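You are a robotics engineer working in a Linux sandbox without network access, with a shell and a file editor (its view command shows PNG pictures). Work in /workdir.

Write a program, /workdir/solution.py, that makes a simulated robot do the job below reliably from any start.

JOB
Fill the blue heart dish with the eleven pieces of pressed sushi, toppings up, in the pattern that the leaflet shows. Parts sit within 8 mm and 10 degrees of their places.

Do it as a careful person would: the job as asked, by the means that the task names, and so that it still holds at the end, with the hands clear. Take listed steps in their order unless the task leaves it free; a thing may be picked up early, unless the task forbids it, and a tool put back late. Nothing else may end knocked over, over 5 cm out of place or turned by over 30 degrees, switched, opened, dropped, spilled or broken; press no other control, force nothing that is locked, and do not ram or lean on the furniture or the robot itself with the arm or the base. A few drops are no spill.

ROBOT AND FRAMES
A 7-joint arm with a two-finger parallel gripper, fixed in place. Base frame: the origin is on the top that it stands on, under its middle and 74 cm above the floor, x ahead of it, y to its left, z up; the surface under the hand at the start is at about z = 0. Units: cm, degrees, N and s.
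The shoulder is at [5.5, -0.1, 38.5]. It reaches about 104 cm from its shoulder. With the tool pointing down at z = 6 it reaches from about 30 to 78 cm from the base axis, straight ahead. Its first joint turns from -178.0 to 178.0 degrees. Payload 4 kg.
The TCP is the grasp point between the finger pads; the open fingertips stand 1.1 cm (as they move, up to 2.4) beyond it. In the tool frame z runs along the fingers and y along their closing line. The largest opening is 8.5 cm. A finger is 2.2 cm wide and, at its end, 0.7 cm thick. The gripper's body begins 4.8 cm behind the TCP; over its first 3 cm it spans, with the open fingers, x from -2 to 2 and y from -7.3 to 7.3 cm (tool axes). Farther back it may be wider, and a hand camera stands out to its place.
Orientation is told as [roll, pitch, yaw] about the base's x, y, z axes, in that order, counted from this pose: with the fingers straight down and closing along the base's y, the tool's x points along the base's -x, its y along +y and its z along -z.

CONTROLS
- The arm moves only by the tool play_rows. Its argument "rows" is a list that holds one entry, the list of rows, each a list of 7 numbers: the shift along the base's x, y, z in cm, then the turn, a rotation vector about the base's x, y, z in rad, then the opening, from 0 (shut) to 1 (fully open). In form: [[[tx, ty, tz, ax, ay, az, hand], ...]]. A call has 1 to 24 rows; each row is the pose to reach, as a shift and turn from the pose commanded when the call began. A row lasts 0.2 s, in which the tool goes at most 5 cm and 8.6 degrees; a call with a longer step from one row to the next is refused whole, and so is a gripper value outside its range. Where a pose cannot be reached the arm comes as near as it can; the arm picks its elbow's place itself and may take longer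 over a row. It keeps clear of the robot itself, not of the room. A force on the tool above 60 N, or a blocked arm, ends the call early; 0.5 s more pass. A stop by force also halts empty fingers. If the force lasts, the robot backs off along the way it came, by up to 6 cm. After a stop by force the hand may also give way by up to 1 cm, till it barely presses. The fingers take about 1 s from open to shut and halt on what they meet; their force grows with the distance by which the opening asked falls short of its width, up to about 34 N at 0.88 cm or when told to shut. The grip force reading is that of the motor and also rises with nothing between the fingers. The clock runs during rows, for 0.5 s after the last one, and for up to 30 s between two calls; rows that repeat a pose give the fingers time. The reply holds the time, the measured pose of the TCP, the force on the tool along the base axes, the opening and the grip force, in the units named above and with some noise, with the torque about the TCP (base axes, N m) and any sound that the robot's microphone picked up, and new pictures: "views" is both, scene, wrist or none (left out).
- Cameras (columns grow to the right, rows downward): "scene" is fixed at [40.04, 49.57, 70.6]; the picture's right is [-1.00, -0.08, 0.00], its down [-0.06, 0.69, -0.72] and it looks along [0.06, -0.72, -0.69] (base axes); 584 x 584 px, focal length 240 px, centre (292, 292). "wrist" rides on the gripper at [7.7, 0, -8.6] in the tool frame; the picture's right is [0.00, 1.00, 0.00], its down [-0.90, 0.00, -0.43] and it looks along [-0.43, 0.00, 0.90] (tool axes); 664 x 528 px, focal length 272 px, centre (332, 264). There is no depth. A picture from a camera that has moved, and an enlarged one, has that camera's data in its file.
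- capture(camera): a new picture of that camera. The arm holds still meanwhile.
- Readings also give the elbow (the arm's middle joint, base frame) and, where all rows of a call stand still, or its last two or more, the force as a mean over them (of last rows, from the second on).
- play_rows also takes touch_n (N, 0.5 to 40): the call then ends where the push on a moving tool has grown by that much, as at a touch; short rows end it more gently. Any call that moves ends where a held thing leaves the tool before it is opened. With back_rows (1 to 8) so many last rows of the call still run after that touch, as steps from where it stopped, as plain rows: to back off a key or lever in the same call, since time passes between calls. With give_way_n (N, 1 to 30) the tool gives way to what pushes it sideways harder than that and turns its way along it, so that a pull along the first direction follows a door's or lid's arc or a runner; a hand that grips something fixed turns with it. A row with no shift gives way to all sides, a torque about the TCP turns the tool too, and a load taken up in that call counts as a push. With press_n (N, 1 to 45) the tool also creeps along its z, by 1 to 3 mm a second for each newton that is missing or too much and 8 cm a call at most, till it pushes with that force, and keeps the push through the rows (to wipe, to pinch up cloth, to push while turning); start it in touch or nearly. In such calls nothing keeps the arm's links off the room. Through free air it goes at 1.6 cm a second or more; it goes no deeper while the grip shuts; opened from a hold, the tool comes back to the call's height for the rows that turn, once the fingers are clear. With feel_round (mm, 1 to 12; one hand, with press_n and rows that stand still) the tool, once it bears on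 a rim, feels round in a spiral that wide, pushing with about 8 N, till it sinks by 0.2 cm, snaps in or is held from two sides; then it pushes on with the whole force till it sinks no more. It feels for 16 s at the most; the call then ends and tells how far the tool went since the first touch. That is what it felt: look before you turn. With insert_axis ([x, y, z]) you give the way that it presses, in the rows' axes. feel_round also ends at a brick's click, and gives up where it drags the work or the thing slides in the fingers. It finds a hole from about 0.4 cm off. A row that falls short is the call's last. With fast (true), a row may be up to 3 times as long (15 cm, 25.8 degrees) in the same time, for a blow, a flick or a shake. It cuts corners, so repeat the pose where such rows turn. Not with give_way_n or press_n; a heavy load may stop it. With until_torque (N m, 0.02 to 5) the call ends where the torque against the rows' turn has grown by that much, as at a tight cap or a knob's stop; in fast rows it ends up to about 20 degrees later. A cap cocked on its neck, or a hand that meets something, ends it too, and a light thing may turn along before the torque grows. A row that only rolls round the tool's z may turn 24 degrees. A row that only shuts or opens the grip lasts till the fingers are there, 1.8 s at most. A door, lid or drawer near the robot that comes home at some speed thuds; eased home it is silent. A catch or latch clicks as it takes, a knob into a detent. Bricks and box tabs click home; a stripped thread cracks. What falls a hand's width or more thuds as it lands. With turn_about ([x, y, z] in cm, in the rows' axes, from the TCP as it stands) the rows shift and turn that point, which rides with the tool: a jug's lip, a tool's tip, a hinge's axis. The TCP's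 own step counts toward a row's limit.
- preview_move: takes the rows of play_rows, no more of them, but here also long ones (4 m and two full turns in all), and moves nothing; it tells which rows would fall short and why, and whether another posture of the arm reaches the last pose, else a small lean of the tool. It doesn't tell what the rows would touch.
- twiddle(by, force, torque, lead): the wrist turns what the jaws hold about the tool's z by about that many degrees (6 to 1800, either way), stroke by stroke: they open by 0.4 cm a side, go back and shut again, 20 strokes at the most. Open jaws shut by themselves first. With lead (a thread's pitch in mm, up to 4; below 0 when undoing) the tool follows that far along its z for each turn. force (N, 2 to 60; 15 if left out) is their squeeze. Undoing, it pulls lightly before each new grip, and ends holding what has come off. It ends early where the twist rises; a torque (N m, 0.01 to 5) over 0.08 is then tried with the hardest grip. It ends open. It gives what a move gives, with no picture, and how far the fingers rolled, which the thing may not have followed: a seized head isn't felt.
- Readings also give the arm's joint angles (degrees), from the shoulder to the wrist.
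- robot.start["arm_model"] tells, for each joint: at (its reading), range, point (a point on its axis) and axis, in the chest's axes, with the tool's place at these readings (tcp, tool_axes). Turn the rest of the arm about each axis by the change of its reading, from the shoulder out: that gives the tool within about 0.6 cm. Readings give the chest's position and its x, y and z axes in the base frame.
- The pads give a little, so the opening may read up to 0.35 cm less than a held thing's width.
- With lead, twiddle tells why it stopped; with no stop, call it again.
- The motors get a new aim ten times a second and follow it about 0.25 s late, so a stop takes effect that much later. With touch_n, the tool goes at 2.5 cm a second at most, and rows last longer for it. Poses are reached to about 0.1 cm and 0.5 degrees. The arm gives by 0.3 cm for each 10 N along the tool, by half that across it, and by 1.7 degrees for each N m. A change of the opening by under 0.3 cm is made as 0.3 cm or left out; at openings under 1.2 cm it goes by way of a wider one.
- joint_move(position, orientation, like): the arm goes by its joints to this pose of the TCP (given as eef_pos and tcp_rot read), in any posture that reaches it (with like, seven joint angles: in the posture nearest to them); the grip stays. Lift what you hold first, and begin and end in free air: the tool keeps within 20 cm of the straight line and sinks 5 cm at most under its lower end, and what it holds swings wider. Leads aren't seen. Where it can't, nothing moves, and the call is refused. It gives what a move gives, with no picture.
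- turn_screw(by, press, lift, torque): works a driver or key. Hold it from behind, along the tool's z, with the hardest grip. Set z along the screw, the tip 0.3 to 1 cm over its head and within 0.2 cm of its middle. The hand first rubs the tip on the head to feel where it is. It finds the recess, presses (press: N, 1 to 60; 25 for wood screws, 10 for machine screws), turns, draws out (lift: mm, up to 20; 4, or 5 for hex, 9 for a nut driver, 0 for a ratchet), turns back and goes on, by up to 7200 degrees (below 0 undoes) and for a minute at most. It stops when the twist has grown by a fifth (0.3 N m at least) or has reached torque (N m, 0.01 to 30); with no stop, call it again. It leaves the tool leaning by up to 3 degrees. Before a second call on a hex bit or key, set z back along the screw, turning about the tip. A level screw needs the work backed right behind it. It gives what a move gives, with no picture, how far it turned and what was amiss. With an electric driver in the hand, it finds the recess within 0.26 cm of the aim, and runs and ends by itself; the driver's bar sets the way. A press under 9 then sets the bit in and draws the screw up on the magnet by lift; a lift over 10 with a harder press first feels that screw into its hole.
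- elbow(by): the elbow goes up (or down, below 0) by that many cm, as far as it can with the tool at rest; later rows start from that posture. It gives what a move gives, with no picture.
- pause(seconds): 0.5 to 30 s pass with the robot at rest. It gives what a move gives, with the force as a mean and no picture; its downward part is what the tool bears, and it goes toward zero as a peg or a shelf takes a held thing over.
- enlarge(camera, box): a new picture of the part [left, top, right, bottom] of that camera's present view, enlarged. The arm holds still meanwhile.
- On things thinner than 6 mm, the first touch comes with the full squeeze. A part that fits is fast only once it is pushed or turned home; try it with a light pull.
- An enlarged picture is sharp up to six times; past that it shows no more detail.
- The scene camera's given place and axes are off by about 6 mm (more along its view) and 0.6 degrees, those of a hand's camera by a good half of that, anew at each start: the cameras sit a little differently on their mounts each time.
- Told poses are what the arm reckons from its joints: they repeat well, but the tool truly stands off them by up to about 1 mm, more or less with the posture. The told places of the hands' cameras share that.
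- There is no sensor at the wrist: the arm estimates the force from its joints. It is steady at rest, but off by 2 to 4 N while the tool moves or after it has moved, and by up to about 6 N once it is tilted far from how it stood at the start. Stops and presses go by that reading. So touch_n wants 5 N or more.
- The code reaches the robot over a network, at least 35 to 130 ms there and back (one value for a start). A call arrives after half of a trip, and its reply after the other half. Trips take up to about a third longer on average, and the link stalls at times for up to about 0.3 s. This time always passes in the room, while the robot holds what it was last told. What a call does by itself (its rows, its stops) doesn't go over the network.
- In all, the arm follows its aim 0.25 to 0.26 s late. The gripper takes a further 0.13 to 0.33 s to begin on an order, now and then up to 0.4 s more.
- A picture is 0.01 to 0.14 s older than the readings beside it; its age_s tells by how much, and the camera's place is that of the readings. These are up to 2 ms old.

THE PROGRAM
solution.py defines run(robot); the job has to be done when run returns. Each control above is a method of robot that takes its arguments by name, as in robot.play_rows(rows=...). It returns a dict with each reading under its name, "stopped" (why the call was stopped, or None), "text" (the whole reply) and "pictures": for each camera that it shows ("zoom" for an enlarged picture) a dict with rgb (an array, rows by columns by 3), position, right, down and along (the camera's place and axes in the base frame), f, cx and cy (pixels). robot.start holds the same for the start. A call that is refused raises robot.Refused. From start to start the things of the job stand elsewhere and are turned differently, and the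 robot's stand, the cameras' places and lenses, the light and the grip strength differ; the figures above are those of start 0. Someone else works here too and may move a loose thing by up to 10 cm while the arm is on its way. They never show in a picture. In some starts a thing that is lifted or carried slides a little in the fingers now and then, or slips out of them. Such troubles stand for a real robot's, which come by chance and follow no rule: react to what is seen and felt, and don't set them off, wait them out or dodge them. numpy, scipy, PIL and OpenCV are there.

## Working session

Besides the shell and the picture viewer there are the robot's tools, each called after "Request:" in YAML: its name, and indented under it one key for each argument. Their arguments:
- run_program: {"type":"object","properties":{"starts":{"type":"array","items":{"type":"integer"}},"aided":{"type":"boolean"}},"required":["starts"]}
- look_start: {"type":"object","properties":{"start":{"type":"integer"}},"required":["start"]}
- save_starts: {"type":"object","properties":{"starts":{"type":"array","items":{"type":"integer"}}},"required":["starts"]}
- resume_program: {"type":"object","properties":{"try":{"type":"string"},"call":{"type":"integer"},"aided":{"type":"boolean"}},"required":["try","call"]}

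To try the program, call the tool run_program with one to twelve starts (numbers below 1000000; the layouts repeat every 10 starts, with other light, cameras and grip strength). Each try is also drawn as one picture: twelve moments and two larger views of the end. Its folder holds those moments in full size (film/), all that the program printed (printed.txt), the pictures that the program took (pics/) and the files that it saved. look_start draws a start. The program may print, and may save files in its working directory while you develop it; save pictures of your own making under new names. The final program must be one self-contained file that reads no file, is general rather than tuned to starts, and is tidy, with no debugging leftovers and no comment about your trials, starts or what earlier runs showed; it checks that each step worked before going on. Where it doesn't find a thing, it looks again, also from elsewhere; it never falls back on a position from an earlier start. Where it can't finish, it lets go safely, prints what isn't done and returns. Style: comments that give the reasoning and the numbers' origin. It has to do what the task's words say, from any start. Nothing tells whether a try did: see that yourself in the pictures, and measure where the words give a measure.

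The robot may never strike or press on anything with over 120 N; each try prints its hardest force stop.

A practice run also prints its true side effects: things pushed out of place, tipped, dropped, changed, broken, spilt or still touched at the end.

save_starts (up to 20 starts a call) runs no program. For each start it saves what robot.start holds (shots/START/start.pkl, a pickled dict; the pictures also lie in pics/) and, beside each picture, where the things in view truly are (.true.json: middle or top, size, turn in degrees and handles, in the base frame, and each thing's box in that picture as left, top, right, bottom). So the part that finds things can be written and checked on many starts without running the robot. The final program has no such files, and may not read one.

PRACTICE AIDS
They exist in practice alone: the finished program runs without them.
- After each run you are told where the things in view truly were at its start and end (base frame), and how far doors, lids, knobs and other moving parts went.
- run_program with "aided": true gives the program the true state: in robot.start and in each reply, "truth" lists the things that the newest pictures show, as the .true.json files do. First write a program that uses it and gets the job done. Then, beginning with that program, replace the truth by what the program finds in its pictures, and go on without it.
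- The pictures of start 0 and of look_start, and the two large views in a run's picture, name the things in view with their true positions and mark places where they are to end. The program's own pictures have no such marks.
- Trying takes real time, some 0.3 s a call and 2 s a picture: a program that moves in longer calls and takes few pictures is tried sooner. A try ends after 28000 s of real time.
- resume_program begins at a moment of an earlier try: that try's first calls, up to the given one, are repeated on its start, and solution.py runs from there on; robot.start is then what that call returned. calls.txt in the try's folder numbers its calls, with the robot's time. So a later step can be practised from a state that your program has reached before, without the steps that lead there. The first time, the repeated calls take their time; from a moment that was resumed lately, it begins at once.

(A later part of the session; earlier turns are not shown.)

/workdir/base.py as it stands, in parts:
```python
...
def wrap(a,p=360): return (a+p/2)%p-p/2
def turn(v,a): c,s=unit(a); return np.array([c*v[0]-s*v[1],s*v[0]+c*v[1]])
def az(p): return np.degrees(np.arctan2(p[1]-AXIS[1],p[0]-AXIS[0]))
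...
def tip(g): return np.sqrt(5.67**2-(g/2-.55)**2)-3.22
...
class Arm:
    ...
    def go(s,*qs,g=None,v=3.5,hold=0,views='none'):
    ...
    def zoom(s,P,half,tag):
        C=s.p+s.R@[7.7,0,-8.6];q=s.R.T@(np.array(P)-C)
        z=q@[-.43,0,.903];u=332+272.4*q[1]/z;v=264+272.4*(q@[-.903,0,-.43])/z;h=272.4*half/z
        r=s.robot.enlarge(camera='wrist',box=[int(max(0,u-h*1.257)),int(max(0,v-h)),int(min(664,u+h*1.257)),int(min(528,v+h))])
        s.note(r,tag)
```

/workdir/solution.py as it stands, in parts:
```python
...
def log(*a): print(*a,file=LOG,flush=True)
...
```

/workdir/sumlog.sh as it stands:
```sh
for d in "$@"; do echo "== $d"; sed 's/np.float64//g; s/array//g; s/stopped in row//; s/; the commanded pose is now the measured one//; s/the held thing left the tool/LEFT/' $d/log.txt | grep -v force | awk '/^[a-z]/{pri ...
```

```bash
cd /workdir && cat runs/013_start1/log.txt | sed 's/joint angles.*chest axes[^|]*|//' | cut -c1-420 | head -30; cat runs/013_start1/printed.txt | head
```

```text
egg {'by': -6, 'force': 4, 'lead': -0.1} t: 15.9|eef_pos: [45.95, 16.89, 4.07]|tcp_rot: [0.1, 0.0, -140.1]|wrist_force: [-0.5, 0.6, -0.1]|mean force: [-0.66, 0.64, -0.27]|torque: [0.02, -0.18, -0.15]|finger_gap: 1.84|grasp_force: 0.0|fingers rolled: -6.0|strokes: 1
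  -> {'name': 'egg sushi square', 'centre': [45.9, 16.9, 1.6], 'size': [3.1, 3.1, 2.3], 'yaw': -140.0, 'tilt': 0, 'foot_top_z': [0.4, 2.7]}
  -> {'name': 'egg sushi square', 'centre': [45.9, 16.9, 1.6], 'size': [3.1, 3.1, 2.3], 'yaw': -140.0, 'tilt': 0, 'foot_top_z': [0.4, 2.7]}
egg {'by': -30, 'force': 3, 'lead': -0.1} t: 26.1|eef_pos: [45.94, 16.9, 3.9]|tcp_rot: [0.2, 0.0, -109.8]|wrist_force: [0.8, 0.1, -1.7]|mean force: [0.75, -0.13, -1.72]|torque: [0.08, 0.07, -0.24]|finger_gap: 1.84|grasp_force: 0.0|fingers rolled: -30.0|strokes: 1
  -> {'name': 'egg sushi square', 'centre': [46.0, 16.9, 1.6], 'size': [3.1, 3.1, 2.3], 'yaw': -110.0, 'tilt': 0, 'foot_top_z': [0.4, 2.7]}
  -> {'name': 'egg sushi square', 'centre': [46.0, 16.9, 1.6], 'size': [3.1, 3.1, 2.3], 'yaw': -110.0, 'tilt': 0, 'foot_top_z': [0.4, 2.7]}
egg {'by': 6, 'force': 4} t: 36.4|eef_pos: [45.99, 16.91, 3.98]|tcp_rot: [-0.2, 0.2, -116.3]|wrist_force: [-0.2, -1.1, 0.2]|mean force: [-0.25, -1.09, 0.12]|torque: [0.23, -0.11, -0.02]|finger_gap: 1.84|grasp_force: 0.1|fingers rolled: 6.0|strokes: 1
  -> {'name': 'egg sushi square', 'centre': [46.0, 16.9, 1.6], 'size': [3.1, 3.1, 2.3], 'yaw': -116.0, 'tilt': 0, 'foot_top_z': [0.4, 2.7]}
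  -> {'name': 'egg sushi square', 'centre': [46.0, 16.9, 1.6], 'size': [3.1, 3.1, 2.3], 'yaw': -116.0, 'tilt': 0, 'foot_top_z': [0.4, 2.7]}
radish {'by': -6, 'force': 4, 'lead': -0.1} t: 46.8|eef_pos: [64.58, 12.73, 4.05]|tcp_rot: [-0.2, -0.2, -121.9]|wrist_force: [-0.9, -0.5, -1.0]|mean force: [-0.79, -0.42, -0.88]|torque: [0.01, -0.09, -0.13]|finger_gap: 1.84|grasp_force: 0.1|fingers rolled: -6.0|strokes: 1
  -> {'name': 'radish sushi square', 'centre': [64.6, 12.8, 1.6], 'size': [3.1, 3.1, 2.3], 'yaw': -122.0, 'tilt': 0, 'foot_top_z': [0.4, 2.7]}
  -> {'name': 'radish sushi square', 'centre': [64.6, 12.8, 1.6], 'size': [3.1, 3.1, 2.3], 'yaw': -122.0, 'tilt': 0, 'foot_top_z': [0.4, 2.7]}
radish {'by': -30, 'force': 3, 'lead': -0.1} t: 57.0|eef_pos: [64.58, 12.79, 3.95]|tcp_rot: [0.2, 0.2, -92.0]|wrist_force: [0.6, -2.0, -1.5]|mean force: [0.65, -1.76, -1.54]|torque: [0.33, 0.07, -0.01]|finger_gap: 1.84|grasp_force: 0.0|fingers rolled: -30.0|strokes: 1
  -> {'name': 'radish sushi square', 'centre': [64.6, 12.9, 1.6], 'size': [3.1, 3.1, 2.3], 'yaw': -92.0, 'tilt': 0, 'foot_top_z': [0.4, 2.7]}
  -> {'name': 'radish sushi square', 'centre': [64.6, 12.9, 1.6], 'size': [3.1, 3.1, 2.3], 'yaw': -92.0, 'tilt': 0, 'foot_top_z': [0.4, 2.7]}
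radish {'by': 6, 'force': 4} t: 67.5|eef_pos: [64.54, 12.89, 3.97]|tcp_rot: [-0.3, -0.1, -98.1]|wrist_force: [1.2, -1.1, 0.6]|mean force: [1.34, -1.02, 0.66]|torque: [0.17, 0.13, -0.02]|finger_gap: 1.84|grasp_force: 0.0|fingers rolled: 6.0|strokes: 1
  -> {'name': 'radish sushi square', 'centre': [64.5, 12.9, 1.6], 'size': [3.1, 3.1, 2.3], 'yaw': -98.0, 'tilt': 0, 'foot_top_z': [0.4, 2.7]}
  -> {'name': 'radish sushi square', 'centre': [64.6, 12.9, 1.6], 'size': [3.1, 3.1, 2.3], 'yaw': -96.0, 'tilt': 0, 'foot_top_z': [0.4, 2.7]}
cucumber {'by': -6, 'force': 4, 'lead': -0.1} t: 77.9|eef_pos: [51.89, 11.88, 4.1]|tcp_rot: [0.2, -0.2, -125.8]|wrist_force: [-0.4, -1.8, 0.8]|mean force: [-0.29, -1.71, 0.79]|torque: [0.25, -0.24, -0.11]|finger_gap: 1.84|grasp_force: 0.1|fingers rolled: -6.0|strokes: 1
  -> {'name': 'cucumber sushi bar', 'centre': [51.8, 11.8, 1.6], 'size': [6.4, 3.1, 2.3], 'yaw': -126.0, 'tilt': 0, 'foot_top_z': [0.4, 2.7]}
  -> {'name': 'cucumber sushi bar', 'centre': [51.8, 11.8, 1.6], 'size': [6.4, 3.1, 2.3], 'yaw': -126.0, 'tilt': 0, 'foot_top_z': [0.4, 2.7]}
cucumber {'by': -30, 'force': 3, 'lead': -0.1} t: 88.3|eef_pos: [51.82, 11.82, 3.97]|tcp_rot: [0.0, 0.0, -96.2]|wrist_force: [-0.2, -1.4, 0.6]|mean force: [-0.16, -1.56, 0.61]|torque: [0.19, -0.15, -0.05]|finger_gap: 1.84|grasp_force: 0.1|fingers rolled: -30.0|strokes: 1
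  -> {'name': 'cucumber sushi bar', 'centre': [51.8, 11.9, 1.6], 'size': [6.4, 3.1, 2.3], 'yaw': -97.0, 'tilt': 0, 'foot_top_z': [0.4, 2.7]}
  -> {'name': 'cucumber sushi bar', 'centre': [51.8, 11.9, 1.6], 'size': [6.4, 3.1, 2.3], 'yaw': -97.0, 'tilt': 0, 'foot_top_z': [0.4, 2.7]}
cucumber {'by': 6, 'force': 4} t: 98.6|eef_pos: [51.81, 11.88, 3.98]|tcp_rot: [-0.1, 0.1, -102.6]|wrist_force: [-0.3, 0.7, 1.3]|mean force: [-0.37, 0.65, 1.14]|torque: [-0.07, -0.08, 0.06]|finger_gap: 1.84|grasp_force: 0.0|fingers rolled: 6.0|strokes: 1
  -> {'name': 'cucumber sushi bar', 'centre': [51.8, 11.9, 1.6], 'size': [6.4, 3.1, 2.3], 'yaw': -103.0, 'tilt': 0, 'foot_top_z': [0.4, 2.7]}
  -> {'name': 'cucumber sushi bar', 'centre': [51.8, 11.9, 1.6], 'size': [6.4, 3.1, 2.3], 'yaw': -103.0, 'tilt': 0, 'foot_top_z': [0.4, 2.7]}
```

```bash
cd /workdir && ls runs/011_start4 runs/010_start4 | head -20; wc runs/0{08,09,10,11}_start4/log.txt; cut -c1-330 runs/011_start4/log.txt | head -24; echo; cut -c1-330 runs/010_start4/log.txt | head -24
```

```text
runs/010_start4:
calls.txt
film
film.png
log.txt
pics
printed.txt
solution.py
truth.jsonl

runs/011_start4:
calls.txt
film
film.png
log.txt
pics
printed.txt
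solution.py
truth.jsonl
   54   390  4095 runs/008_start4/log.txt
   94   328  4483 runs/009_start4/log.txt
  178  2492 12356 runs/010_start4/log.txt
   24   245  2483 runs/011_start4/log.txt
  350  3455 23417 total
0 0 |3.08: 3.12/0.0 3.12/0.0 3.12/0.1 3.12/0.1 |3.04: 3.04/1.3 3.08/0.9 3.08/0.5 3.12/1.0 |3.00: 3.04/1.2 3.04/0.4 3.08/1.8 3.00/2.0
      3.04/1.3>2.64/4.1 3.04/1.2>2.68/3.7 3.08/1.4>2.68/3.1 3.04/0.2>2.68/3.5 3.08/0.9>2.59/4.4 3.04/1.1>3.67/0.5!
0 90 |3.08: 3.12/0.5 3.12/0.0 3.12/0.1 3.12/0.2 |3.04: 3.04/0.8 3.08/1.4 3.08/0.2 3.12/0.9 |3.00: 3.04/1.7 3.08/1.2 3.08/0.8 3.04/1.1
      3.04/0.9>2.64/4.2 3.04/0.5>2.68/4.1 3.08/0.9>2.68/4.0 3.08/0.6>2.59/4.6 3.00/0.8>3.08/1.1! 3.12/0.9>2.64/4.4 3.04/0.9>2.64/4.4 3.04/1.4>2.64/3.5
1 0 |3.08: 3.12/0.1 3.08/0.7 3.08/0.8 3.12/0.7 |3.04: 3.04/1.1 3.04/0.8 3.08/1.4 3.12/1.1 |3.00: 3.04/0.6 3.04/1.6 3.08/0.6 3.08/1.0
      3.12/1.3>2.71/0.1!(1.8)
1 90 |3.08: 3.12/0.1 3.12/0.0 3.12/0.0 3.12/0.1 |3.04: 3.08/0.6 3.08/1.0 3.12/1.0 3.04/1.4 |3.00: 3.08/1.4 3.00/0.6 3.00/0.7 3.04/0.9
      3.04/0.8>2.76/0.1!(1.6)
2 0 |3.08: 3.08/1.0 3.12/1.0 3.12/0.4 3.12/0.0 |3.04: 3.04/1.5 3.04/0.5 3.08/0.4 3.12/0.5 |3.00: 3.04/0.9 3.08/1.3 3.08/1.2 3.00/0.7
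      3.00/0.8>2.71/3.3(1.7) 3.00/1.0>2.71/2.9 3.04/0.9>2.71/2.9(1.7) 3.04/1.4>2.64/3.9 3.04/0.9>2.76/0.0!(2.0)
2 90 |3.08: 3.12/0.3 3.12/0.4 3.12/0.2 3.12/0.0 |3.04: 3.04/1.5 3.08/1.3 3.08/1.5 3.12/0.8 |3.00: 3.04/1.0 3.04/0.6 3.08/1.4 3.00/0.9
      3.00/0.5>2.64/4.9 3.04/0.8>2.76/0.0!(1.7)
3 0 |3.08: 3.08/0.1 3.08/0.0 3.08/0.0 3.08/0.0 |3.04: 3.08/0.0 3.08/0.0 3.08/0.1 3.08/0.0 |3.00: 3.04/0.6 3.04/1.1 3.08/0.7 3.00/0.9
      3.04/1.0>2.64/3.9 3.04/0.6>2.64/3.6 3.04/0.6>2.71/0.0!(1.8)
4 0 |3.08: 3.12/0.0 3.12/0.0 3.12/0.1 3.12/0.0 |3.04: 3.08/1.0 3.08/1.3 3.12/0.9 3.12/0.2 |3.00: 3.04/0.2 3.08/1.2 3.08/1.2 3.00/1.4
      3.04/1.3>2.64/3.6 3.08/1.2>2.76/0.1!(1.7)
4 90 |3.08: 3.08/1.0 3.12/0.9 3.12/0.6 3.12/0.0 |3.04: 3.04/0.7 3.08/1.0 3.08/1.2 3.12/0.9 |3.00: 3.04/1.4 3.04/0.8 3.08/0.8 3.00/1.2
      3.04/1.2>2.64/3.8 3.04/1.2>2.68/4.1 3.04/0.8>3.04/6.2!(1.6) 3.04/1.6>2.68/3.2 3.04/0.7>2.68/3.9 3.08/0.9>2.68/3.6 3.08/1.4>2.68/3.2 3.08/0.7>2.68/3.1
5 0 |3.08: 3.08/1.1 3.12/0.6 3.12/0.4 3.12/0.1 |3.04: 3.04/0.6 3.04/0.0 3.08/1.5 3.12/0.6 |3.00: 3.04/1.1 3.08/1.5 3.08/1.1 3.00/1.2
      3.04/1.0>2.64/4.0 3.04/1.0>2.76/0.0!(1.7)
5 90 |3.08: 3.08/1.2 3.08/0.8 3.12/0.9 3.12/0.3 |3.04: 3.04/1.1 3.04/0.7 3.08/1.1 3.12/0.9 |3.00: 3.04/1.5 3.08/1.0 3.08/0.4 3.00/1.2
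      3.04/1.2>2.71/0.1!(1.8)
6 0 |3.08: 3.12/0.1 3.12/0.0 3.12/0.0 3.12/0.1 |3.04: 3.08/0.8 3.08/0.7 3.08/0.2 3.08/0.0 |3.00: 3.04/0.9 3.04/0.9 3.08/0.8 3.00/1.1
      3.04/1.2>2.64/3.9 3.04/0.4>2.76/0.0!(1.7)

[0, 0, 3.08, 0.5, 0.17, 0, [2.81, 2.2, 0, 1.2], [2.81, 2.1, 0, 1.0]]
[0, 0, 3.08, 0.5, 0.17, 1, [2.92, 1.3, 0, 1.2], [2.92, 1.0, 0, 2.0]]
[0, 0, 3.08, 0.5, 0.35, 0, [2.81, 2.4, 0, 1.1], [2.81, 1.9, 0, 1.0]]
[0, 0, 3.08, 0.5, 0.35, 1, [2.64, 4.0, 0, 1.3], [2.64, 3.9, 0, 2.0]]
[0, 0, 3.08, 2.5, 0.17, 0, [2.92, 1.5, 0, 1.2], [2.92, 1.4, 0, 1.0]]
[0, 0, 3.08, 2.5, 0.17, 1, [2.83, 1.9, 0, 1.3], [2.83, 1.4, 0, 2.0]]
[0, 0, 3.08, 2.5, 0.35, 0, [2.81, 2.1, 0, 1.4], [2.81, 2.0, 0, 1.0]]
[0, 0, 3.08, 2.5, 0.35, 1, [2.21, 16.7, 0, 1.3], [2.76, 0.1, 1, 1.6]]
[0, 0, 2.59, 0.5, 0.17, 0, [2.4, 1.9, 0, 1.4], [2.35, 2.5, 0, 1.0]]
[0, 0, 2.59, 0.5, 0.17, 1, [2.35, 1.7, 0, 1.4], [2.4, 2.2, 0, 2.0]]
[0, 0, 2.59, 0.5, 0.35, 0, [1.8, 22.7, 0, 1.1], [2.23, 0.0, 1, 0.7]]
[0, 0, 2.35, 0.5, 0.35, 1, [1.99, 2.7, 0, 1.3], [1.99, 2.2, 0, 1.9]]
[0, 0, 2.35, 2.5, 0.17, 0, [2.23, 0.9, 0, 1.4], [2.21, 1.0, 0, 1.0]]
[0, 0, 2.35, 2.5, 0.17, 1, [2.23, 0.5, 0, 1.3], [2.23, 0.8, 0, 1.9]]
[0, 0, 2.35, 2.5, 0.35, 0, [1.99, 2.4, 0, 1.2], [1.99, 2.8, 0, 1.0]]
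[0, 0, 2.35, 2.5, 0.35, 1, [2.04, 2.1, 0, 1.2], [2.04, 1.9, 0, 2.0]]
[0, 0, 2.35, 0.5, 0.17, 0, [2.16, 1.2, 0, 1.2], [2.16, 1.3, 0, 1.0]]
[0, 0, 2.35, 0.5, 0.17, 1, [2.16, 0.6, 0, 1.3], [2.21, 0.4, 0, 1.9]]
[0, 0, 2.35, 0.5, 0.35, 0, [2.04, 1.9, 0, 1.0], [2.04, 2.0, 0, 1.0]]
[0, 0, 2.35, 0.5, 0.35, 1, [1.99, 3.0, 0, 1.3], [1.99, 2.5, 0, 1.9]]
[0, 90, 3.08, 2.5, 0.17, 0, [2.92, 0.9, 0, 1.4], [2.92, 1.0, 0, 0.9]]
[0, 90, 3.08, 2.5, 0.17, 1, [2.92, 1.7, 0, 1.4], [2.92, 0.9, 0, 2.1]]
[0, 90, 3.08, 2.5, 0.35, 0, [2.81, 2.1, 0, 1.3], [2.81, 2.1, 0, 1.0]]
[0, 90, 3.08, 2.5, 0.35, 1, [2.83, 1.7, 0, 1.2], [2.76, 2.7, 0, 2.0]]
```

```bash
cd /workdir && python3 - <<'EOF'
import json,collections
L=[json.loads(l) for l in open('runs/010_start4/log.txt') if l.startswith('[')]
for i,l in enumerate(L):
    big=l[6][1]>6 or l[7][2] or l[6][2] or l[7][1]>6
    if big: print(l,'next w',L[i+1][2] if i+1<len(L) and L[i+1][:2]==l[:2] else None)
d=collections.defaultdict(list)
for l in L: d[tuple(l[3:6])].append(round(l[6][0]-(l[2]-l[4]),2))
for k in d: print(k,sorted(d[k]))
EOF
sed -n '/^def run/,$p' runs/010_start4/solution.py
```

```text
[0, 0, 3.08, 2.5, 0.35, 1, [2.21, 16.7, 0, 1.3], [2.76, 0.1, 1, 1.6]] next w 2.59
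[0, 0, 2.59, 0.5, 0.35, 0, [1.8, 22.7, 0, 1.1], [2.23, 0.0, 1, 0.7]] next w 2.35
[0, 90, 3.08, 2.5, 0.35, 1, [2.64, 3.9, 0, 1.3], [2.92, 1.4, 1, 3.1]] next w 3.08
[0, 90, 2.81, 2.5, 0.35, 1, [2.28, 17.8, 0, 1.2], [2.44, 0.1, 1, 1.6]] next w None
[1, 0, 3.08, 0.5, 0.17, 1, [2.48, 0.1, 0, 1.5], [2.88, 0.0, 1, 1.6]] next w 2.77
[1, 0, 2.77, 2.5, 0.17, 0, [2.95, 0.1, 1, 2.0], [2.64, 1.2, 0, 1.1]] next w 2.77
[1, 0, 2.77, 0.5, 0.17, 0, [2.59, 0.1, 1, 2.0], [2.59, 0.1, 0, 0.9]] next w 2.58
[1, 0, 2.58, 2.5, 0.35, 0, [2.28, 2.3, 1, 1.9], [2.28, 2.4, 0, 1.0]] next w 2.58
[1, 90, 3.08, 0.5, 0.35, 0, [2.81, 2.4, 0, 1.2], [2.81, 2.7, 1, 1.2]] next w 3.08
[2, 0, 3.08, 0.5, 0.35, 0, [2.81, 2.1, 0, 1.4], [2.81, 2.0, 1, 1.2]] next w 3.08
[2, 0, 3.08, 0.5, 0.35, 1, [2.64, 4.7, 0, 1.3], [2.64, 5.0, 1, 2.2]] next w 3.08
[2, 90, 3.08, 2.5, 0.35, 1, [2.56, 12.9, 0, 1.2], [2.71, 0.1, 1, 1.6]] next w 2.59
[2, 90, 2.59, 0.5, 0.35, 1, [2.23, 3.6, 0, 1.3], [2.23, 3.7, 1, 2.2]] next w 2.59
[2, 90, 2.59, 2.5, 0.35, 1, [1.99, 23.7, 0, 1.3], [2.23, 0.2, 1, 1.6]] next w 2.3
[2, 90, 2.3, 0.5, 0.35, 1, [1.56, 21.9, 0, 1.3], [1.99, 0.1, 1, 1.5]] next w None
[3, 0, 3.08, 2.5, 0.17, 0, [2.81, 1.8, 0, 1.5], [2.81, 1.7, 1, 1.2]] next w 3.08
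[3, 0, 3.08, 0.5, 0.17, 0, [2.88, 0.1, 1, 1.7], [2.88, 0.1, 0, 0.9]] next w 2.76
[3, 0, 2.76, 0.5, 0.17, 1, [1.96, 13.7, 0, 1.3], [2.59, 0.1, 1, 1.6]] next w 2.42
[3, 0, 2.42, 0.5, 0.35, 0, [2.04, 0.0, 1, 2.0], [2.04, 0.1, 0, 0.9]] next w 2.15
[3, 0, 2.15, 0.5, 0.35, 1, [1.36, 21.5, 0, 1.3], [1.84, 0.7, 1, 1.7]] next w None
[4, 0, 3.08, 2.5, 0.17, 0, [2.92, 0.1, 1, 2.5], [2.92, 0.0, 0, 0.9]] next w 2.82
[4, 0, 2.82, 2.5, 0.35, 0, [2.44, 0.1, 1, 2.3], [2.44, 0.1, 0, 1.0]] next w 2.36
[4, 0, 2.36, 2.5, 0.17, 0, [2.21, 0.1, 1, 2.1], [2.21, 0.1, 0, 1.0]] next w 2.13
[4, 0, 2.13, 2.5, 0.35, 1, [1.84, 8.3, 0, 1.3], [1.84, 0.1, 1, 1.6]] next w None
[4, 90, 3.08, 0.5, 0.17, 1, [2.92, 1.4, 1, 1.2], [2.92, 1.6, 0, 2.2]] next w 3.08
[4, 90, 3.08, 0.5, 0.35, 1, [2.11, 0.0, 0, 1.3], [2.76, 0.0, 1, 1.7]] next w 2.69
[4, 90, 2.69, 2.5, 0.35, 1, [1.92, 21.1, 0, 1.3], [2.33, 0.0, 1, 1.6]] next w 2.42
[4, 90, 2.21, 0.5, 0.17, 1, [1.56, 20.4, 0, 1.3], [2.08, 0.1, 1, 1.6]] next w 2.22
[6, 0, 3.08, 2.5, 0.17, 0, [2.81, 1.4, 0, 1.5], [2.81, 2.0, 1, 1.2]] next w 3.08
[6, 0, 3.08, 0.5, 0.17, 0, [2.92, 0.1, 1, 1.8], [2.92, 0.0, 0, 1.0]] next w 2.9
(0.5, 0.17, 0) [-0.11, -0.1, -0.1, -0.1, -0.1, -0.1, -0.08, -0.07, -0.06, -0.03, -0.02, -0.02, -0.02, -0.01, 0.01, 0.01, 0.01, 0.01, 0.03, 0.04, 0.04, 0.04, 0.08]
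(0.5, 0.17, 1) [-0.63, -0.48, -0.43, -0.1, -0.1, -0.09, -0.08, -0.08, -0.07, -0.06, -0.02, -0.02, 0.01, 0.01, 0.01, 0.01, 0.01, 0.01, 0.02, 0.03, 0.03, 0.03, 0.04]
(0.5, 0.35, 0) [-0.44, -0.09, -0.09, -0.07, -0.03, -0.03, -0.02, 0.01, 0.03, 0.03, 0.03, 0.03, 0.04, 0.04, 0.04, 0.06, 0.06, 0.07, 0.08, 0.08, 0.08, 0.08]
(0.5, 0.35, 1) [-0.62, -0.44, -0.39, -0.09, -0.09, -0.09, -0.05, -0.05, -0.05, -0.04, -0.02, -0.02, -0.01, -0.01, -0.01, 0.0, 0.0, 0.03, 0.03, 0.05, 0.06, 0.08]
(2.5, 0.17, 0) [-0.1, -0.1, -0.1, -0.1, -0.08, -0.08, -0.01, 0.0, 0.0, 0.01, 0.01, 0.01, 0.01, 0.01, 0.01, 0.01, 0.02, 0.04, 0.05, 0.06, 0.07, 0.35]
(2.5, 0.17, 1) [-0.08, -0.08, -0.08, -0.08, -0.07, 0.0, 0.0, 0.01, 0.01, 0.01, 0.01, 0.01, 0.01, 0.01, 0.01, 0.03, 0.03, 0.04, 0.04, 0.04, 0.05, 0.07]
(2.5, 0.35, 0) [-0.03, -0.01, 0.03, 0.03, 0.05, 0.06, 0.06, 0.06, 0.06, 0.08, 0.08, 0.08, 0.08, 0.08, 0.08, 0.08, 0.08, 0.08, 0.08, 0.08, 0.09, 0.09]
(2.5, 0.35, 1) [-0.52, -0.42, -0.25, -0.18, -0.17, -0.09, -0.09, -0.09, -0.09, -0.05, -0.05, 0.0, 0.02, 0.03, 0.04, 0.05, 0.06, 0.08, 0.08, 0.08, 0.1, 0.1]
def run(robot):
    a=Arm(robot)
    a.go([*a.q[:2],max(32,a.q[2]),a.q[3],0]); a.go([40,0,25,0,0])
    def call(rows):
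        t=a.r['t']; r=a.r=robot.play_rows(rows=[[[0,0,z,0,0,0,g/8.5] for z,g in rows]]); a.g=rows[-1][1]
        if r['stopped']: a.sync()
        else: a.p=a.p+[0,0,rows[-1][0]]; a.q[:3]=a.p
        return [r['finger_gap'],r['grasp_force'],int(bool(r['stopped'])),round(r['t']-t,1)]
    S=[(pre,d,mv) for pre in(.5,2.5) for d in(.17,.35) for mv in(0,1)]
    P=[(45.6,16.5,-147),(59.0,17.7,-134),(64.1,11.7,-129),(51.3,11.3,-133),(28.2,-25.3,-138),(22.0,-20.4,-120),(10.8,-23.3,-46)]
    n=0
    for i,(x,y,yaw) in enumerate(P):
      for side in ((0,) if i in(3,6) else (0,90)):
        h=az([x,y])+wrap(yaw+side-az([x,y]),180)
        a.go([*a.q[:2],9,*a.q[3:]],[x,y,9,h,0],g=4.9); a.go([x,y,4.06,h,0])
        w=3.08
        for k in range(20):
            pre,d,mv=S[n%len(S)]; n+=1
            z0=4.06+.6*mv
            call([(0,w+pre)]); 
            if abs(z0-a.q[2])>.03: call([(z0-a.q[2],w+pre)])
            r1=call([(-.6*mv,w-d)])
            if mv: time.sleep(1.0)
            r2=call([(.6,w-d),(0,w-d)])
            log(json.dumps([i,side,round(w,2),pre,d,mv,r1,r2]))
            if r2[1]<.4 or abs(r2[0]+r2[1]/8-w)>.15:
                call([(0,w+.5)]); g=min(w,r2[0]+r2[1]/8)-.3
                while g>1.5:
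                    r=call([(0,g)])
                    if r[1]>.6: break
                    g-=.32
                w=r[0]+r[1]/8
                if w<2.1: break
        call([(0,4.9)])
    a.go([*a.q[:2],9,*a.q[3:]])
```

```bash
cd /workdir && cat base.py > solution.py && cat >> solution.py <<'EOF'
def pose0(t,h,dd=1.1,w=3.1):
    c=np.array(t['centre'][:2]); a=az(c); h=a+wrap(t['yaw']+h-a,180)
    return np.array([*c,t['foot_top_z'][1]-dd+tip(w),h,0])
def find(a,t,wide=False):
    if wide: a.go(a.q,views='wrist')
    else: a.zoom(a.p+a.R@[0,0,2.5],2,'x')
    c=[u for u in a.truth if u['name']==t['name']]
    return min(c,key=lambda u:np.linalg.norm(np.subtract(u['centre'],a.p))) if c else None
def rel(a,u,p):
    if u is None: return None
    return (np.round(turn(np.array(u['centre'][:2])-a.p[:2],-a.q[3]),2).tolist(), round(u['foot_top_z'][0]-(.4+a.p[2]-p[2]),2), round(wrap(u['yaw']-a.q[3],90)),u['tilt'],a.r['grasp_force'])
def run(robot):
    a=Arm(robot)
    a.go([*a.q[:2],max(32,a.q[2]),a.q[3],0])
    a.go([45,8,30,10,0],views='wrist')
    t=max([t for t in robot.start['truth']+a.truth if 'cucumber' in t['name']],key=lambda t:t['centre'][0])
    for g,dd,v in ((3.02,1.1,3),(3.0,1.1,3),(3.0,1.1,1.5),(3.0,1.9,3),(3.02,1.9,3),(3.04,1.9,3),(3.04,1.1,3),(3.0,1.1,3),(2.98,1.1,3),(2.98,1.1,4.5)):
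        p=pose0(t,0,dd)
        a.go([*a.q[:2],8,*a.q[3:]],p+[0,0,4,0,0],g=5.5); a.go(p,v=2); a.go(p,g=g); f=a.r['grasp_force']
        up=p+[0,0,3,0,0]
        a.go(up,v=v); out=[rel(a,find(a,t),p)]
        a.r=robot.pause(seconds=15); out.append(rel(a,find(a,t),p))
        for k in range(3): a.go(up+[-6,-6,0,40,0],up,v=v)
        u=find(a,t); out.append(rel(a,u,p))
        log(g,dd,v,f,*out)
        if u and u['foot_top_z'][0]>1.5: a.go(p+[0,0,.4-u['foot_top_z'][0]+3+.1,0,0],v=1)
        a.go(a.q,g=5.5); a.go(a.q+[0,0,12,0,0]); t=find(a,t,True); log('  ->',t['centre'],t['yaw'],t['tilt'])
        if t['tilt']>5: break
EOF
```

```text
(no output)
```

Request:
run_program:
  starts: [1]
  aided: true

```text
start 1: the program ran to its end; ended at 41 s after 17 calls; force stops 0; side effects: none; picture: runs/014_start1/film.png
truly, at the start (base frame, cm): heart dish middle [34.6, 1.5, 1.1], turned -138.0 degrees; salmon sushi fan middle [57.3, 5.2, 1.6], turned -126.0 degrees; salmon sushi fan middle [13.6, -16.1, 1.6], turned -49.0 degrees; tuna sushi fan middle [19.0, -34.3, 1.6], turned -129.0 degrees; tuna sushi fan middle [53.8, 23.8, 1.6], turned -41.0 degrees; cucumber sushi bar middle [51.9, 11.9, 1.6], turned -132.0 degrees; cucumber sushi bar middle [8.1, -25.2, 1.6], turned -43.0 degrees; radish sushi square middle [64.6, 12.7, 1.6], turned -128.0 degrees; radish sushi square middle [25.6, -26.3, 1.6], turned -135.0 degrees; egg sushi square middle [46.0, 16.9, 1.6], turned -146.0 degrees; egg sushi square middle [19.2, -21.7, 1.6], turned -117.0 degrees; nori sushi square middle [59.4, 18.5, 1.6], turned -133.0 degrees; brown sushi tray middle [16.1, -25.0, 0.7], turned -129.0 degrees; sushi heart leaflet middle [57.8, -20.7, 13.3],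 turned -135.0 degrees
truly, at the end (base frame, cm): heart dish middle [34.6, 1.5, 1.1], turned -138.0 degrees; salmon sushi fan middle [57.3, 5.2, 1.6], turned -126.0 degrees; salmon sushi fan middle [13.6, -16.1, 1.6], turned -49.0 degrees; tuna sushi fan middle [19.0, -34.3, 1.6], turned -129.0 degrees; tuna sushi fan middle [53.8, 23.8, 1.6], turned -41.0 degrees; cucumber sushi bar middle [46.2, 6.0, 2.1], turned -88.0 degrees; cucumber sushi bar middle [8.1, -25.2, 1.6], turned -43.0 degrees; radish sushi square middle [64.6, 12.7, 1.6], turned -128.0 degrees; radish sushi square middle [25.6, -26.3, 1.6], turned -135.0 degrees; egg sushi square middle [46.0, 16.9, 1.6], turned -146.0 degrees; egg sushi square middle [19.2, -21.7, 1.6], turned -117.0 degrees; nori sushi square middle [59.4, 18.5, 1.6], turned -133.0 degrees; steel sushi tray middle [55.3, 14.8, 0.7], turned -136.0 degrees; napkin middle [68.4, 31.4, 2.3], its own corners [[67.9, 29.7, 0.1], [76.0, 26.1, 0.2], [65.6, 36.9, 5.3], [64.8, 41.1, 0.1]], 15% lying open; sushi heart leaflet middle [57.8, -20.7, 13.3], turned -135.0 degrees
```

```bash
cd /workdir && sed 's/np.float64//g' runs/014_start1/log.txt | cut -c1-250
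```

```text
3.02 1.1 3 1.1 ([-0.07, -0.07], (-0.0), 0, 0, 0.8) ([-0.07, -0.07], (-0.0), 0, 0, 1.4) ([-8.2, 0.29], (-3.5), 44, 20, 0.1)
  -> [46.2, 6.0, 2.1] -88.0 20
```

```bash
cd /workdir && python3 - <<'EOF'
s=open('solution.py').read()
i=s.index("    for g,dd,v in (")
s=s[:i]+'''    p=pose0(t,0,1.5)
    a.go([*a.q[:2],8,*a.q[3:]],p+[0,0,4,0,0],g=5.5); a.go(p,v=2); a.go(p,g=3.0)
    a.go(p+[0,0,4,0,0],v=1); a.go([30,28,8,p[3],0],v=1.2); a.go([30,28,p[2]-.3,p[3],0],v=1); a.go(a.q,g=5.5); a.go(a.q+[0,0,12,0,0]); t=find(a,t,True); log('  ->',t['centre'],t['yaw'],t['tilt'])
    for g,dd,v,dh in [(g,dd,v,dh) for g,dd in ((3.02,1.1),(3.0,1.1),(3.0,1.9),(3.04,1.9),(2.98,1.1)) for v,dh in((1.5,0),(3,0),(3,40),(4.8,40))]:
        p=pose0(t,0,dd); z0=t['foot_top_z'][0]
        a.go([*a.q[:2],8,*a.q[3:]],p+[0,0,4,0,0],g=5.5); a.go(p,v=2); a.go(p,g=g); f=a.r['grasp_force']
        up=np.array([30,28,p[2]+2,az([30,28]),0]); a.go(p+[0,0,2,0,0],v=v); out=[]
        for k in range(3): 
            a.go(up+[-7,7,0,dh/2,0],v=v); a.go(up+[7,-7,0,-dh/2,0],v=v); out.append(a.r['grasp_force'])
        a.go(up,v=v)
        u=find(a,t); out.append(rel(a,u,p+[0,0,.4-z0,0,0]))
        log(g,dd,v,dh,f,*out)
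        if u and u['foot_top_z'][0]>.5: a.go(up+[0,0,-u['foot_top_z'][0]+.1,0,0],v=1)
        a.go(a.q,g=5.5); a.go(a.q+[0,0,17,0,0]); t=find(a,t,True)
        if t['tilt']>5: break
'''
open('solution.py','w').write(s)
EOF
```

```text
(no output)
```

Request:
run_program:
  starts: [1]
  aided: true

```text
start 1: the program ran to its end; ended at 541 s after 319 calls; force stops 0; side effects: none; picture: runs/015_start1/film.png
truly, at the start (base frame, cm): heart dish middle [34.6, 1.5, 1.1], turned -138.0 degrees; salmon sushi fan middle [57.3, 5.2, 1.6], turned -126.0 degrees; salmon sushi fan middle [13.6, -16.1, 1.6], turned -49.0 degrees; tuna sushi fan middle [19.0, -34.3, 1.6], turned -129.0 degrees; tuna sushi fan middle [53.8, 23.8, 1.6], turned -41.0 degrees; cucumber sushi bar middle [51.9, 11.9, 1.6], turned -132.0 degrees; cucumber sushi bar middle [8.1, -25.2, 1.6], turned -43.0 degrees; radish sushi square middle [64.6, 12.7, 1.6], turned -128.0 degrees; radish sushi square middle [25.6, -26.3, 1.6], turned -135.0 degrees; egg sushi square middle [46.0, 16.9, 1.6], turned -146.0 degrees; egg sushi square middle [19.2, -21.7, 1.6], turned -117.0 degrees; nori sushi square middle [59.4, 18.5, 1.6], turned -133.0 degrees; brown sushi tray middle [16.1, -25.0, 0.7], turned -129.0 degrees; sushi heart leaflet middle [57.8, -20.7, 13.3], turned -135.0 degrees
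truly, at the end (base frame, cm): heart dish middle [34.6, 1.5, 1.1], turned -138.0 degrees; salmon sushi fan middle [57.3, 5.2, 1.6], turned -126.0 degrees; tuna sushi fan middle [19.0, -34.3, 1.6], turned -129.0 degrees; tuna sushi fan middle [53.8, 23.8, 1.6], turned -41.0 degrees; cucumber sushi bar middle [24.3, 34.0, 1.2], turned -116.0 degrees; radish sushi square middle [64.6, 12.7, 1.6], turned -128.0 degrees; radish sushi square middle [25.6, -26.3, 1.6], turned -135.0 degrees; egg sushi square middle [46.0, 16.9, 1.6], turned -146.0 degrees; egg sushi square middle [19.2, -21.7, 1.6], turned -117.0 degrees; nori sushi square middle [59.4, 18.5, 1.6], turned -133.0 degrees; steel sushi tray middle [55.3, 14.8, 0.7], turned -136.0 degrees; napkin middle [68.4, 31.4, 2.3], its own corners [[67.9, 29.7, 0.1], [76.0, 26.1, 0.2], [65.6, 36.9, 5.3], [64.8, 41.1, 0.1]], 15% lying open
```

```bash
cd /workdir && sed 's/np.float64//g' runs/015_start1/log.txt | cut -c1-200
```

```text
  -> [29.9, 28.0, 1.2] -132.0 0
3.02 1.1 1.5 0 0.5 0.5 0.8 0.2 ([0.08, 0.07], (-0.0), 0, 0, 0.9)
3.02 1.1 3 0 0.1 0.0 0.1 0.0 ([-0.07, 0.08], (-2.0), 0, 0, 0.1)
3.02 1.1 3 40 0.1 0.1 0.0 0.0 ([-0.07, 0.08], (-2.0), -1, 0, 0.0)
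3.02 1.1 4.8 40 0.6 0.1 0.1 0.1 ([-0.13, 0.15], (-2.0), -1, 0, 0.1)
3.0 1.1 1.5 0 0.5 0.9 0.0 0.2 ([-0.13, -1.69], (-2.0), -1, 0, 0.1)
3.0 1.1 3 0 0.4 0.6 0.4 0.4 ([0.07, -0.08], (-0.7), 0, 0, 1.3)
3.0 1.1 3 40 0.4 0.1 0.0 0.0 ([-0.52, -7.69], (-2.0), -15, 0, 0.1)
3.0 1.1 4.8 40 0.9 0.6 0.9 0.0 ([0.57, 6.55], (-2.0), 14, 0, 0.1)
3.0 1.9 1.5 0 0.9 1.1 0.1 0.4 ([0.07, -0.08], (-1.3), 0, 1, 1.2)
3.0 1.9 3 0 0.9 0.6 0.9 1.4 ([-0.07, 0.08], (-0.8), 0, 1, 0.2)
3.0 1.9 3 40 0.6 0.7 0.2 0.5 ([0.07, -0.08], (-0.0), 0, 0, 0.8)
3.0 1.9 4.8 40 0.7 0.6 1.3 0.8 ([-0.07, 0.08], (-0.7), 0, 1, 1.1)
3.04 1.9 1.5 0 0.4 0.0 0.0 0.0 ([0.0, 0.0], (-2.0), 0, 0, 0.1)
3.04 1.9 3 0 0.3 0.0 0.0 0.1 ([0.0, 0.0], (-2.0), 0, 0, 0.1)
3.04 1.9 3 40 0.0 0.0 0.0 0.0 ([0.0, 0.0], (-2.0), 0, 0, 0.0)
3.04 1.9 4.8 40 0.1 0.0 0.0 0.0 ([-0.07, 0.08], (-2.0), 0, 0, 0.1)
2.98 1.1 1.5 0 0.9 0.9 0.8 0.1 ([0.36, 6.5], (-2.0), -1, 0, 0.0)
2.98 1.1 3 0 1.5 0.4 0.4 0.0 ([0.07, -0.08], (-2.0), 0, 0, 0.1)
2.98 1.1 3 40 1.2 1.1 0.0 0.1 ([-0.23, -3.88], (-2.0), -8, 0, 0.0)
2.98 1.1 4.8 40 0.6 1.1 0.6 0.2 ([0.85, 8.23], (-2.0), 15, 0, 0.0)
```

```bash
cd /workdir && python3 - <<'EOF'
s=open('solution.py').read()
s=s.replace("for g,dd in ((3.02,1.1),(3.0,1.1),(3.0,1.9),(3.04,1.9),(2.98,1.1)) for v,dh in((1.5,0),(3,0),(3,40),(4.8,40))]","for g,dd in ((3.0,2.0),(2.95,2.0),(2.9,2.0),(2.8,2.0)) for v,dh in((1.5,0),(3,0),(3,40),(4.8,40),(3,0))]")
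s=s.replace("a.go(p,g=g); f=a.r['grasp_force']","a.go(p,g=g); f=(a.r['finger_gap'],a.r['grasp_force'])")
s=s.replace("out.append(a.r['grasp_force'])\n","u=find(a,t); out.append(u and rel(a,u,p+[0,0,.4-z0,0,0])[1])\n")
s=s.replace("a.go([45,8,30,10,0],views='wrist')","a.go([45,8,30,10,0],views='wrist')")
open('solution.py','w').write(s)
EOF
```

```text
(no output)
```

Request:
run_program:
  starts: [1,5]
  aided: true

```text
start 1: the program ran to its end; ended at 539 s after 392 calls; force stops 0; side effects: none; picture: runs/016_start1/film.png
truly, at the start (base frame, cm): heart dish middle [34.6, 1.5, 1.1], turned -138.0 degrees; salmon sushi fan middle [57.3, 5.2, 1.6], turned -126.0 degrees; salmon sushi fan middle [13.6, -16.1, 1.6], turned -49.0 degrees; tuna sushi fan middle [19.0, -34.3, 1.6], turned -129.0 degrees; tuna sushi fan middle [53.8, 23.8, 1.6], turned -41.0 degrees; cucumber sushi bar middle [51.9, 11.9, 1.6], turned -132.0 degrees; cucumber sushi bar middle [8.1, -25.2, 1.6], turned -43.0 degrees; radish sushi square middle [64.6, 12.7, 1.6], turned -128.0 degrees; radish sushi square middle [25.6, -26.3, 1.6], turned -135.0 degrees; egg sushi square middle [46.0, 16.9, 1.6], turned -146.0 degrees; egg sushi square middle [19.2, -21.7, 1.6], turned -117.0 degrees; nori sushi square middle [59.4, 18.5, 1.6], turned -133.0 degrees; brown sushi tray middle [16.1, -25.0, 0.7], turned -129.0 degrees; sushi heart leaflet middle [57.8, -20.7, 13.3], turned -135.0 degrees
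truly, at the end (base frame, cm): heart dish middle [34.6, 1.5, 1.1], turned -138.0 degrees; salmon sushi fan middle [57.3, 5.2, 1.6], turned -126.0 degrees; tuna sushi fan middle [19.0, -34.3, 1.6], turned -129.0 degrees; tuna sushi fan middle [53.8, 23.8, 1.6], turned -41.0 degrees; cucumber sushi bar middle [30.6, 27.7, 1.2], turned -125.0 degrees; radish sushi square middle [64.6, 12.7, 1.6], turned -128.0 degrees; radish sushi square middle [25.6, -26.3, 1.6], turned -135.0 degrees; egg sushi square middle [46.0, 16.9, 1.6], turned -146.0 degrees; egg sushi square middle [19.2, -21.7, 1.6], turned -117.0 degrees; nori sushi square middle [59.4, 18.5, 1.6], turned -133.0 degrees; steel sushi tray middle [55.3, 14.8, 0.7], turned -136.0 degrees; napkin middle [68.4, 31.4, 2.3], its own corners [[67.9, 29.7, 0.1], [76.0, 26.1, 0.2], [65.6, 36.9, 5.3], [64.8, 41.1, 0.1]], 15% lying open

start 5: the program ran to its end; ended at 511 s after 393 calls; force stops 0; side effects: none; picture: runs/016_start5/film.png
truly, at the start (base frame, cm): heart dish middle [35.1, -8.5, 1.1], turned -131.0 degrees; salmon sushi fan middle [56.3, 4.2, 1.6], turned -128.0 degrees; salmon sushi fan middle [16.2, -15.7, 1.6], turned -55.0 degrees; tuna sushi fan middle [19.6, -34.4, 1.6], turned -135.0 degrees; tuna sushi fan middle [53.6, 22.9, 1.6], turned -43.0 degrees; cucumber sushi bar middle [51.2, 11.1, 1.6], turned -134.0 degrees; cucumber sushi bar middle [9.8, -24.2, 1.6], turned -49.0 degrees; radish sushi square middle [64.0, 11.4, 1.6], turned -130.0 degrees; radish sushi square middle [27.0, -27.1, 1.6], turned -141.0 degrees; egg sushi square middle [45.5, 16.4, 1.6], turned -148.0 degrees; egg sushi square middle [21.1, -21.9, 1.6], turned -123.0 degrees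; nori sushi square middle [59.0, 17.4, 1.6], turned -135.0 degrees; sushi heart leaflet middle [55.1, -22.5, 13.3], turned -135.0 degrees; steel sushi tray middle [54.8, 13.9, 0.7], turned -138.0 degrees
truly, at the end (base frame, cm): heart dish middle [35.1, -8.5, 1.1], turned -131.0 degrees; salmon sushi fan middle [56.3, 4.2, 1.6], turned -128.0 degrees; tuna sushi fan middle [19.6, -34.4, 1.6], turned -135.0 degrees; tuna sushi fan middle [53.6, 22.9, 1.6], turned -43.0 degrees; cucumber sushi bar middle [30.0, 28.1, 1.2], turned -131.0 degrees; radish sushi square middle [64.0, 11.4, 1.6], turned -130.0 degrees; radish sushi square middle [27.0, -27.1, 1.6], turned -141.0 degrees; egg sushi square middle [45.5, 16.4, 1.6], turned -148.0 degrees; egg sushi square middle [21.1, -21.9, 1.6], turned -123.0 degrees; nori sushi square middle [59.0, 17.4, 1.6], turned -135.0 degrees; steel sushi tray middle [54.8, 13.9, 0.7], turned -138.0 degrees; napkin middle [68.4, 31.4, 2.3], its own corners [[67.9, 29.7, 0.1], [76.0, 26.1, 0.2], [65.5, 36.9, 5.3], [64.8, 41.2, 0.1]], 15% lying open
```

```bash
cd /workdir && sed 's/np.float64//g' runs/016_start*/log.txt | cut -c1-120
```

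```text
  -> [29.9, 27.9, 1.2] -132.0 0
3.0 2.0 1.5 0 (3.02, 0.9) -0.3 -0.4 -0.7 ([0.0, 0.0], (-0.7), 0, 0, 1.2)
3.0 2.0 3 0 (3.02, 1.0) -0.3 -0.7 -0.9 ([0.08, 0.07], (-1.0), 0, 1, 0.6)
3.0 2.0 3 40 (3.1, 0.7) -0.1 -0.3 -0.4 ([0.0, 0.0], (-0.4), 0, 1, 0.6)
3.0 2.0 4.8 40 (3.02, 1.0) -0.3 -0.3 -0.5 ([0.01, 0.14], (-0.6), 0, 1, 0.6)
3.0 2.0 3 0 (3.02, 1.4) -0.3 -0.3 -0.7 ([-0.07, 0.08], (-0.7), 0, 1, 0.4)
2.95 2.0 1.5 0 (2.95, 1.5) -0.0 -0.1 -0.0 ([0.0, 0.0], (-0.0), 0, 0, 1.0)
2.95 2.0 3 0 (2.99, 0.9) -0.1 -0.3 -0.3 ([0.01, 0.14], (-0.3), 0, 0, 0.5)
   STOP 214.1 stopped in row 1: the held thing left the tool; the commanded pose is now the measured one 2.95 1.4
2.95 2.0 3 40 (2.95, 0.5) -0.0 -0.0 -0.1 ([-0.14, 0.01], (-0.0), 0, 0, 0.8)
2.95 2.0 4.8 40 (2.99, 1.1) -0.0 -0.0 -0.1 ([0.0, 0.0], (-0.0), 0, 0, 0.9)
2.95 2.0 3 0 (2.99, 0.7) -2.0 -2.0 -2.0 ([0.05, 0.71], (-2.0), 0, 0, 0.0)
   STOP 290.1 stopped in row 1: the held thing left the tool; the commanded pose is now the measured one 2.95 1.2
2.9 2.0 1.5 0 (3.1, 0.1) -0.9 -1.2 -1.2 ([0.0, 0.0], (-1.2), 0, 0, 0.9)
2.9 2.0 3 0 (2.92, 1.2) -0.0 -0.1 -0.1 ([-0.08, -0.07], (-0.0), 0, 0, 1.3)
2.9 2.0 3 40 (2.95, 0.8) -0.0 -0.0 -0.0 ([0.01, 0.14], (-0.0), 0, 0, 1.0)
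   STOP 369.5 stopped in row 1: the held thing left the tool; the commanded pose is now the measured one 2.92 1.8
2.9 2.0 4.8 40 (2.92, 1.3) -0.0 -0.0 -0.0 ([-0.07, 0.08], (-0.0), 0, 0, 1.0)
2.9 2.0 3 0 (2.95, 0.7) -0.0 -0.0 -0.0 ([-0.08, -0.07], (-0.0), 0, 0, 0.7)
   STOP 420.1 stopped in row 1: the held thing left the tool; the commanded pose is now the measured one 2.81 0.0
2.8 2.0 1.5 0 (2.38, 0.1) -0.8 -0.9 -1.0 ([0.0, 0.0], (-1.1), 0, 0, 0.5)
2.8 2.0 3 0 (2.88, 0.6) -2.0 -2.0 -2.0 ([0.04, 0.56], (-2.0), 1, 0, 0.0)
2.8 2.0 3 40 (2.84, 0.2) -2.0 -2.0 -2.0 ([-0.02, -0.28], (-2.0), 2, 0, 0.0)
2.8 2.0 4.8 40 (2.84, 0.1) -2.0 -2.0 -2.0 ([0.04, -1.28], (-2.0), 9, 0, 0.1)
2.8 2.0 3 0 (2.84, 0.1) -2.0 -2.0 -2.0 ([0.16, -0.65], (-2.0), 6, 0, 0.1)
  -> [30.0, 28.0, 1.2] -134.0 0
3.0 2.0 1.5 0 (3.08, 1.1) -0.0 -0.0 -0.2 ([0.08, 0.07], (-0.1), 0, 0, 1.4)
3.0 2.0 3 0 (3.0, 0.7) -0.2 -0.2 -0.3 ([0.0, 0.0], (-0.4), 0, 0, 0.9)
3.0 2.0 3 40 (3.0, 0.8) -0.3 -0.5 -0.8 ([-0.08, -0.07], (-0.9), 0, 0, 1.3)
3.0 2.0 4.8 40 (3.05, 0.8) -0.2 -0.4 -0.5 ([0.14, -0.01], (-0.5), 0, 1, 0.3)
3.0 2.0 3 0 (3.08, 1.2) -0.1 -0.0 -0.1 ([0.0, 0.0], (-0.3), 0, 1, 0.5)
2.95 2.0 1.5 0 (3.0, 1.5) -0.1 -0.2 -0.2 ([0.0, 0.0], (-0.3), 0, 1, 1.1)
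2.95 2.0 3 0 (3.05, 1.1) -0.3 -0.4 -0.7 ([0.0, 0.0], (-0.7), 0, 1, 1.3)
2.95 2.0 3 40 (2.8, 1.5) -0.1 -0.0 -0.1 ([-0.08, -0.07], (-0.1), 0, 0, 1.8)
   STOP 232.7 stopped in row 1: the held thing left the tool; the commanded pose is now the measured one 3.0 0.0
2.95 2.0 4.8 40 (3.0, 0.1) -2.0 -2.0 -2.0 ([0.15, 0.13], (-2.0), 3, 0, 0.0)
2.95 2.0 3 0 (3.0, 0.2) -2.0 -2.0 -2.0 ([0.22, 0.05], (-2.0), 2, 0, 0.1)
2.9 2.0 1.5 0 (2.97, 0.6) -0.4 -0.7 -1.0 ([0.0, 0.0], (-1.2), 0, 1, 0.6)
2.9 2.0 3 0 (2.91, 0.9) -0.4 -0.7 -0.9 ([0.0, 0.0], (-1.0), 0, 1, 1.4)
2.9 2.0 3 40 (2.97, 1.3) -0.2 -0.2 -0.3 ([0.08, 0.07], (-0.2), 0, 0, 0.7)
2.9 2.0 4.8 40 (2.91, 1.6) -0.0 -0.0 -0.0 ([0.0, 0.0], (-0.0), 0, 0, 0.7)
2.9 2.0 3 0 (2.91, 0.8) -0.1 -0.3 -0.3 ([-0.08, -0.07], (-0.2), 0, 0, 0.3)
2.8 2.0 1.5 0 (2.83, 0.8) -0.0 -0.0 -0.0 ([-0.08, -0.07], (-0.0), 0, 0, 1.0)
2.8 2.0 3 0 (2.72, 2.4) -0.1 -0.0 -0.1 ([-0.08, -0.07], (-0.0), 0, 0, 1.9)
2.8 2.0 3 40 (2.83, 0.7) -0.1 -0.1 -0.1 ([0.0, 0.0], (-0.1), 0, 0, 0.3)
2.8 2.0 4.8 40 (2.83, 1.5) -0.0 -0.0 -0.0 ([0.0, 0.0], (-0.0), 0, 0, 1.3)
   STOP 496.2 stopped in row 7: the held thing left the tool; the commanded pose is now the measured one 2.72 2.1
2.8 2.0 3 0 (2.72, 1.9) -0.6 -0.7 -0.7 ([0.08, 0.07], (-0.6), 0, 1, 1.6)
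```

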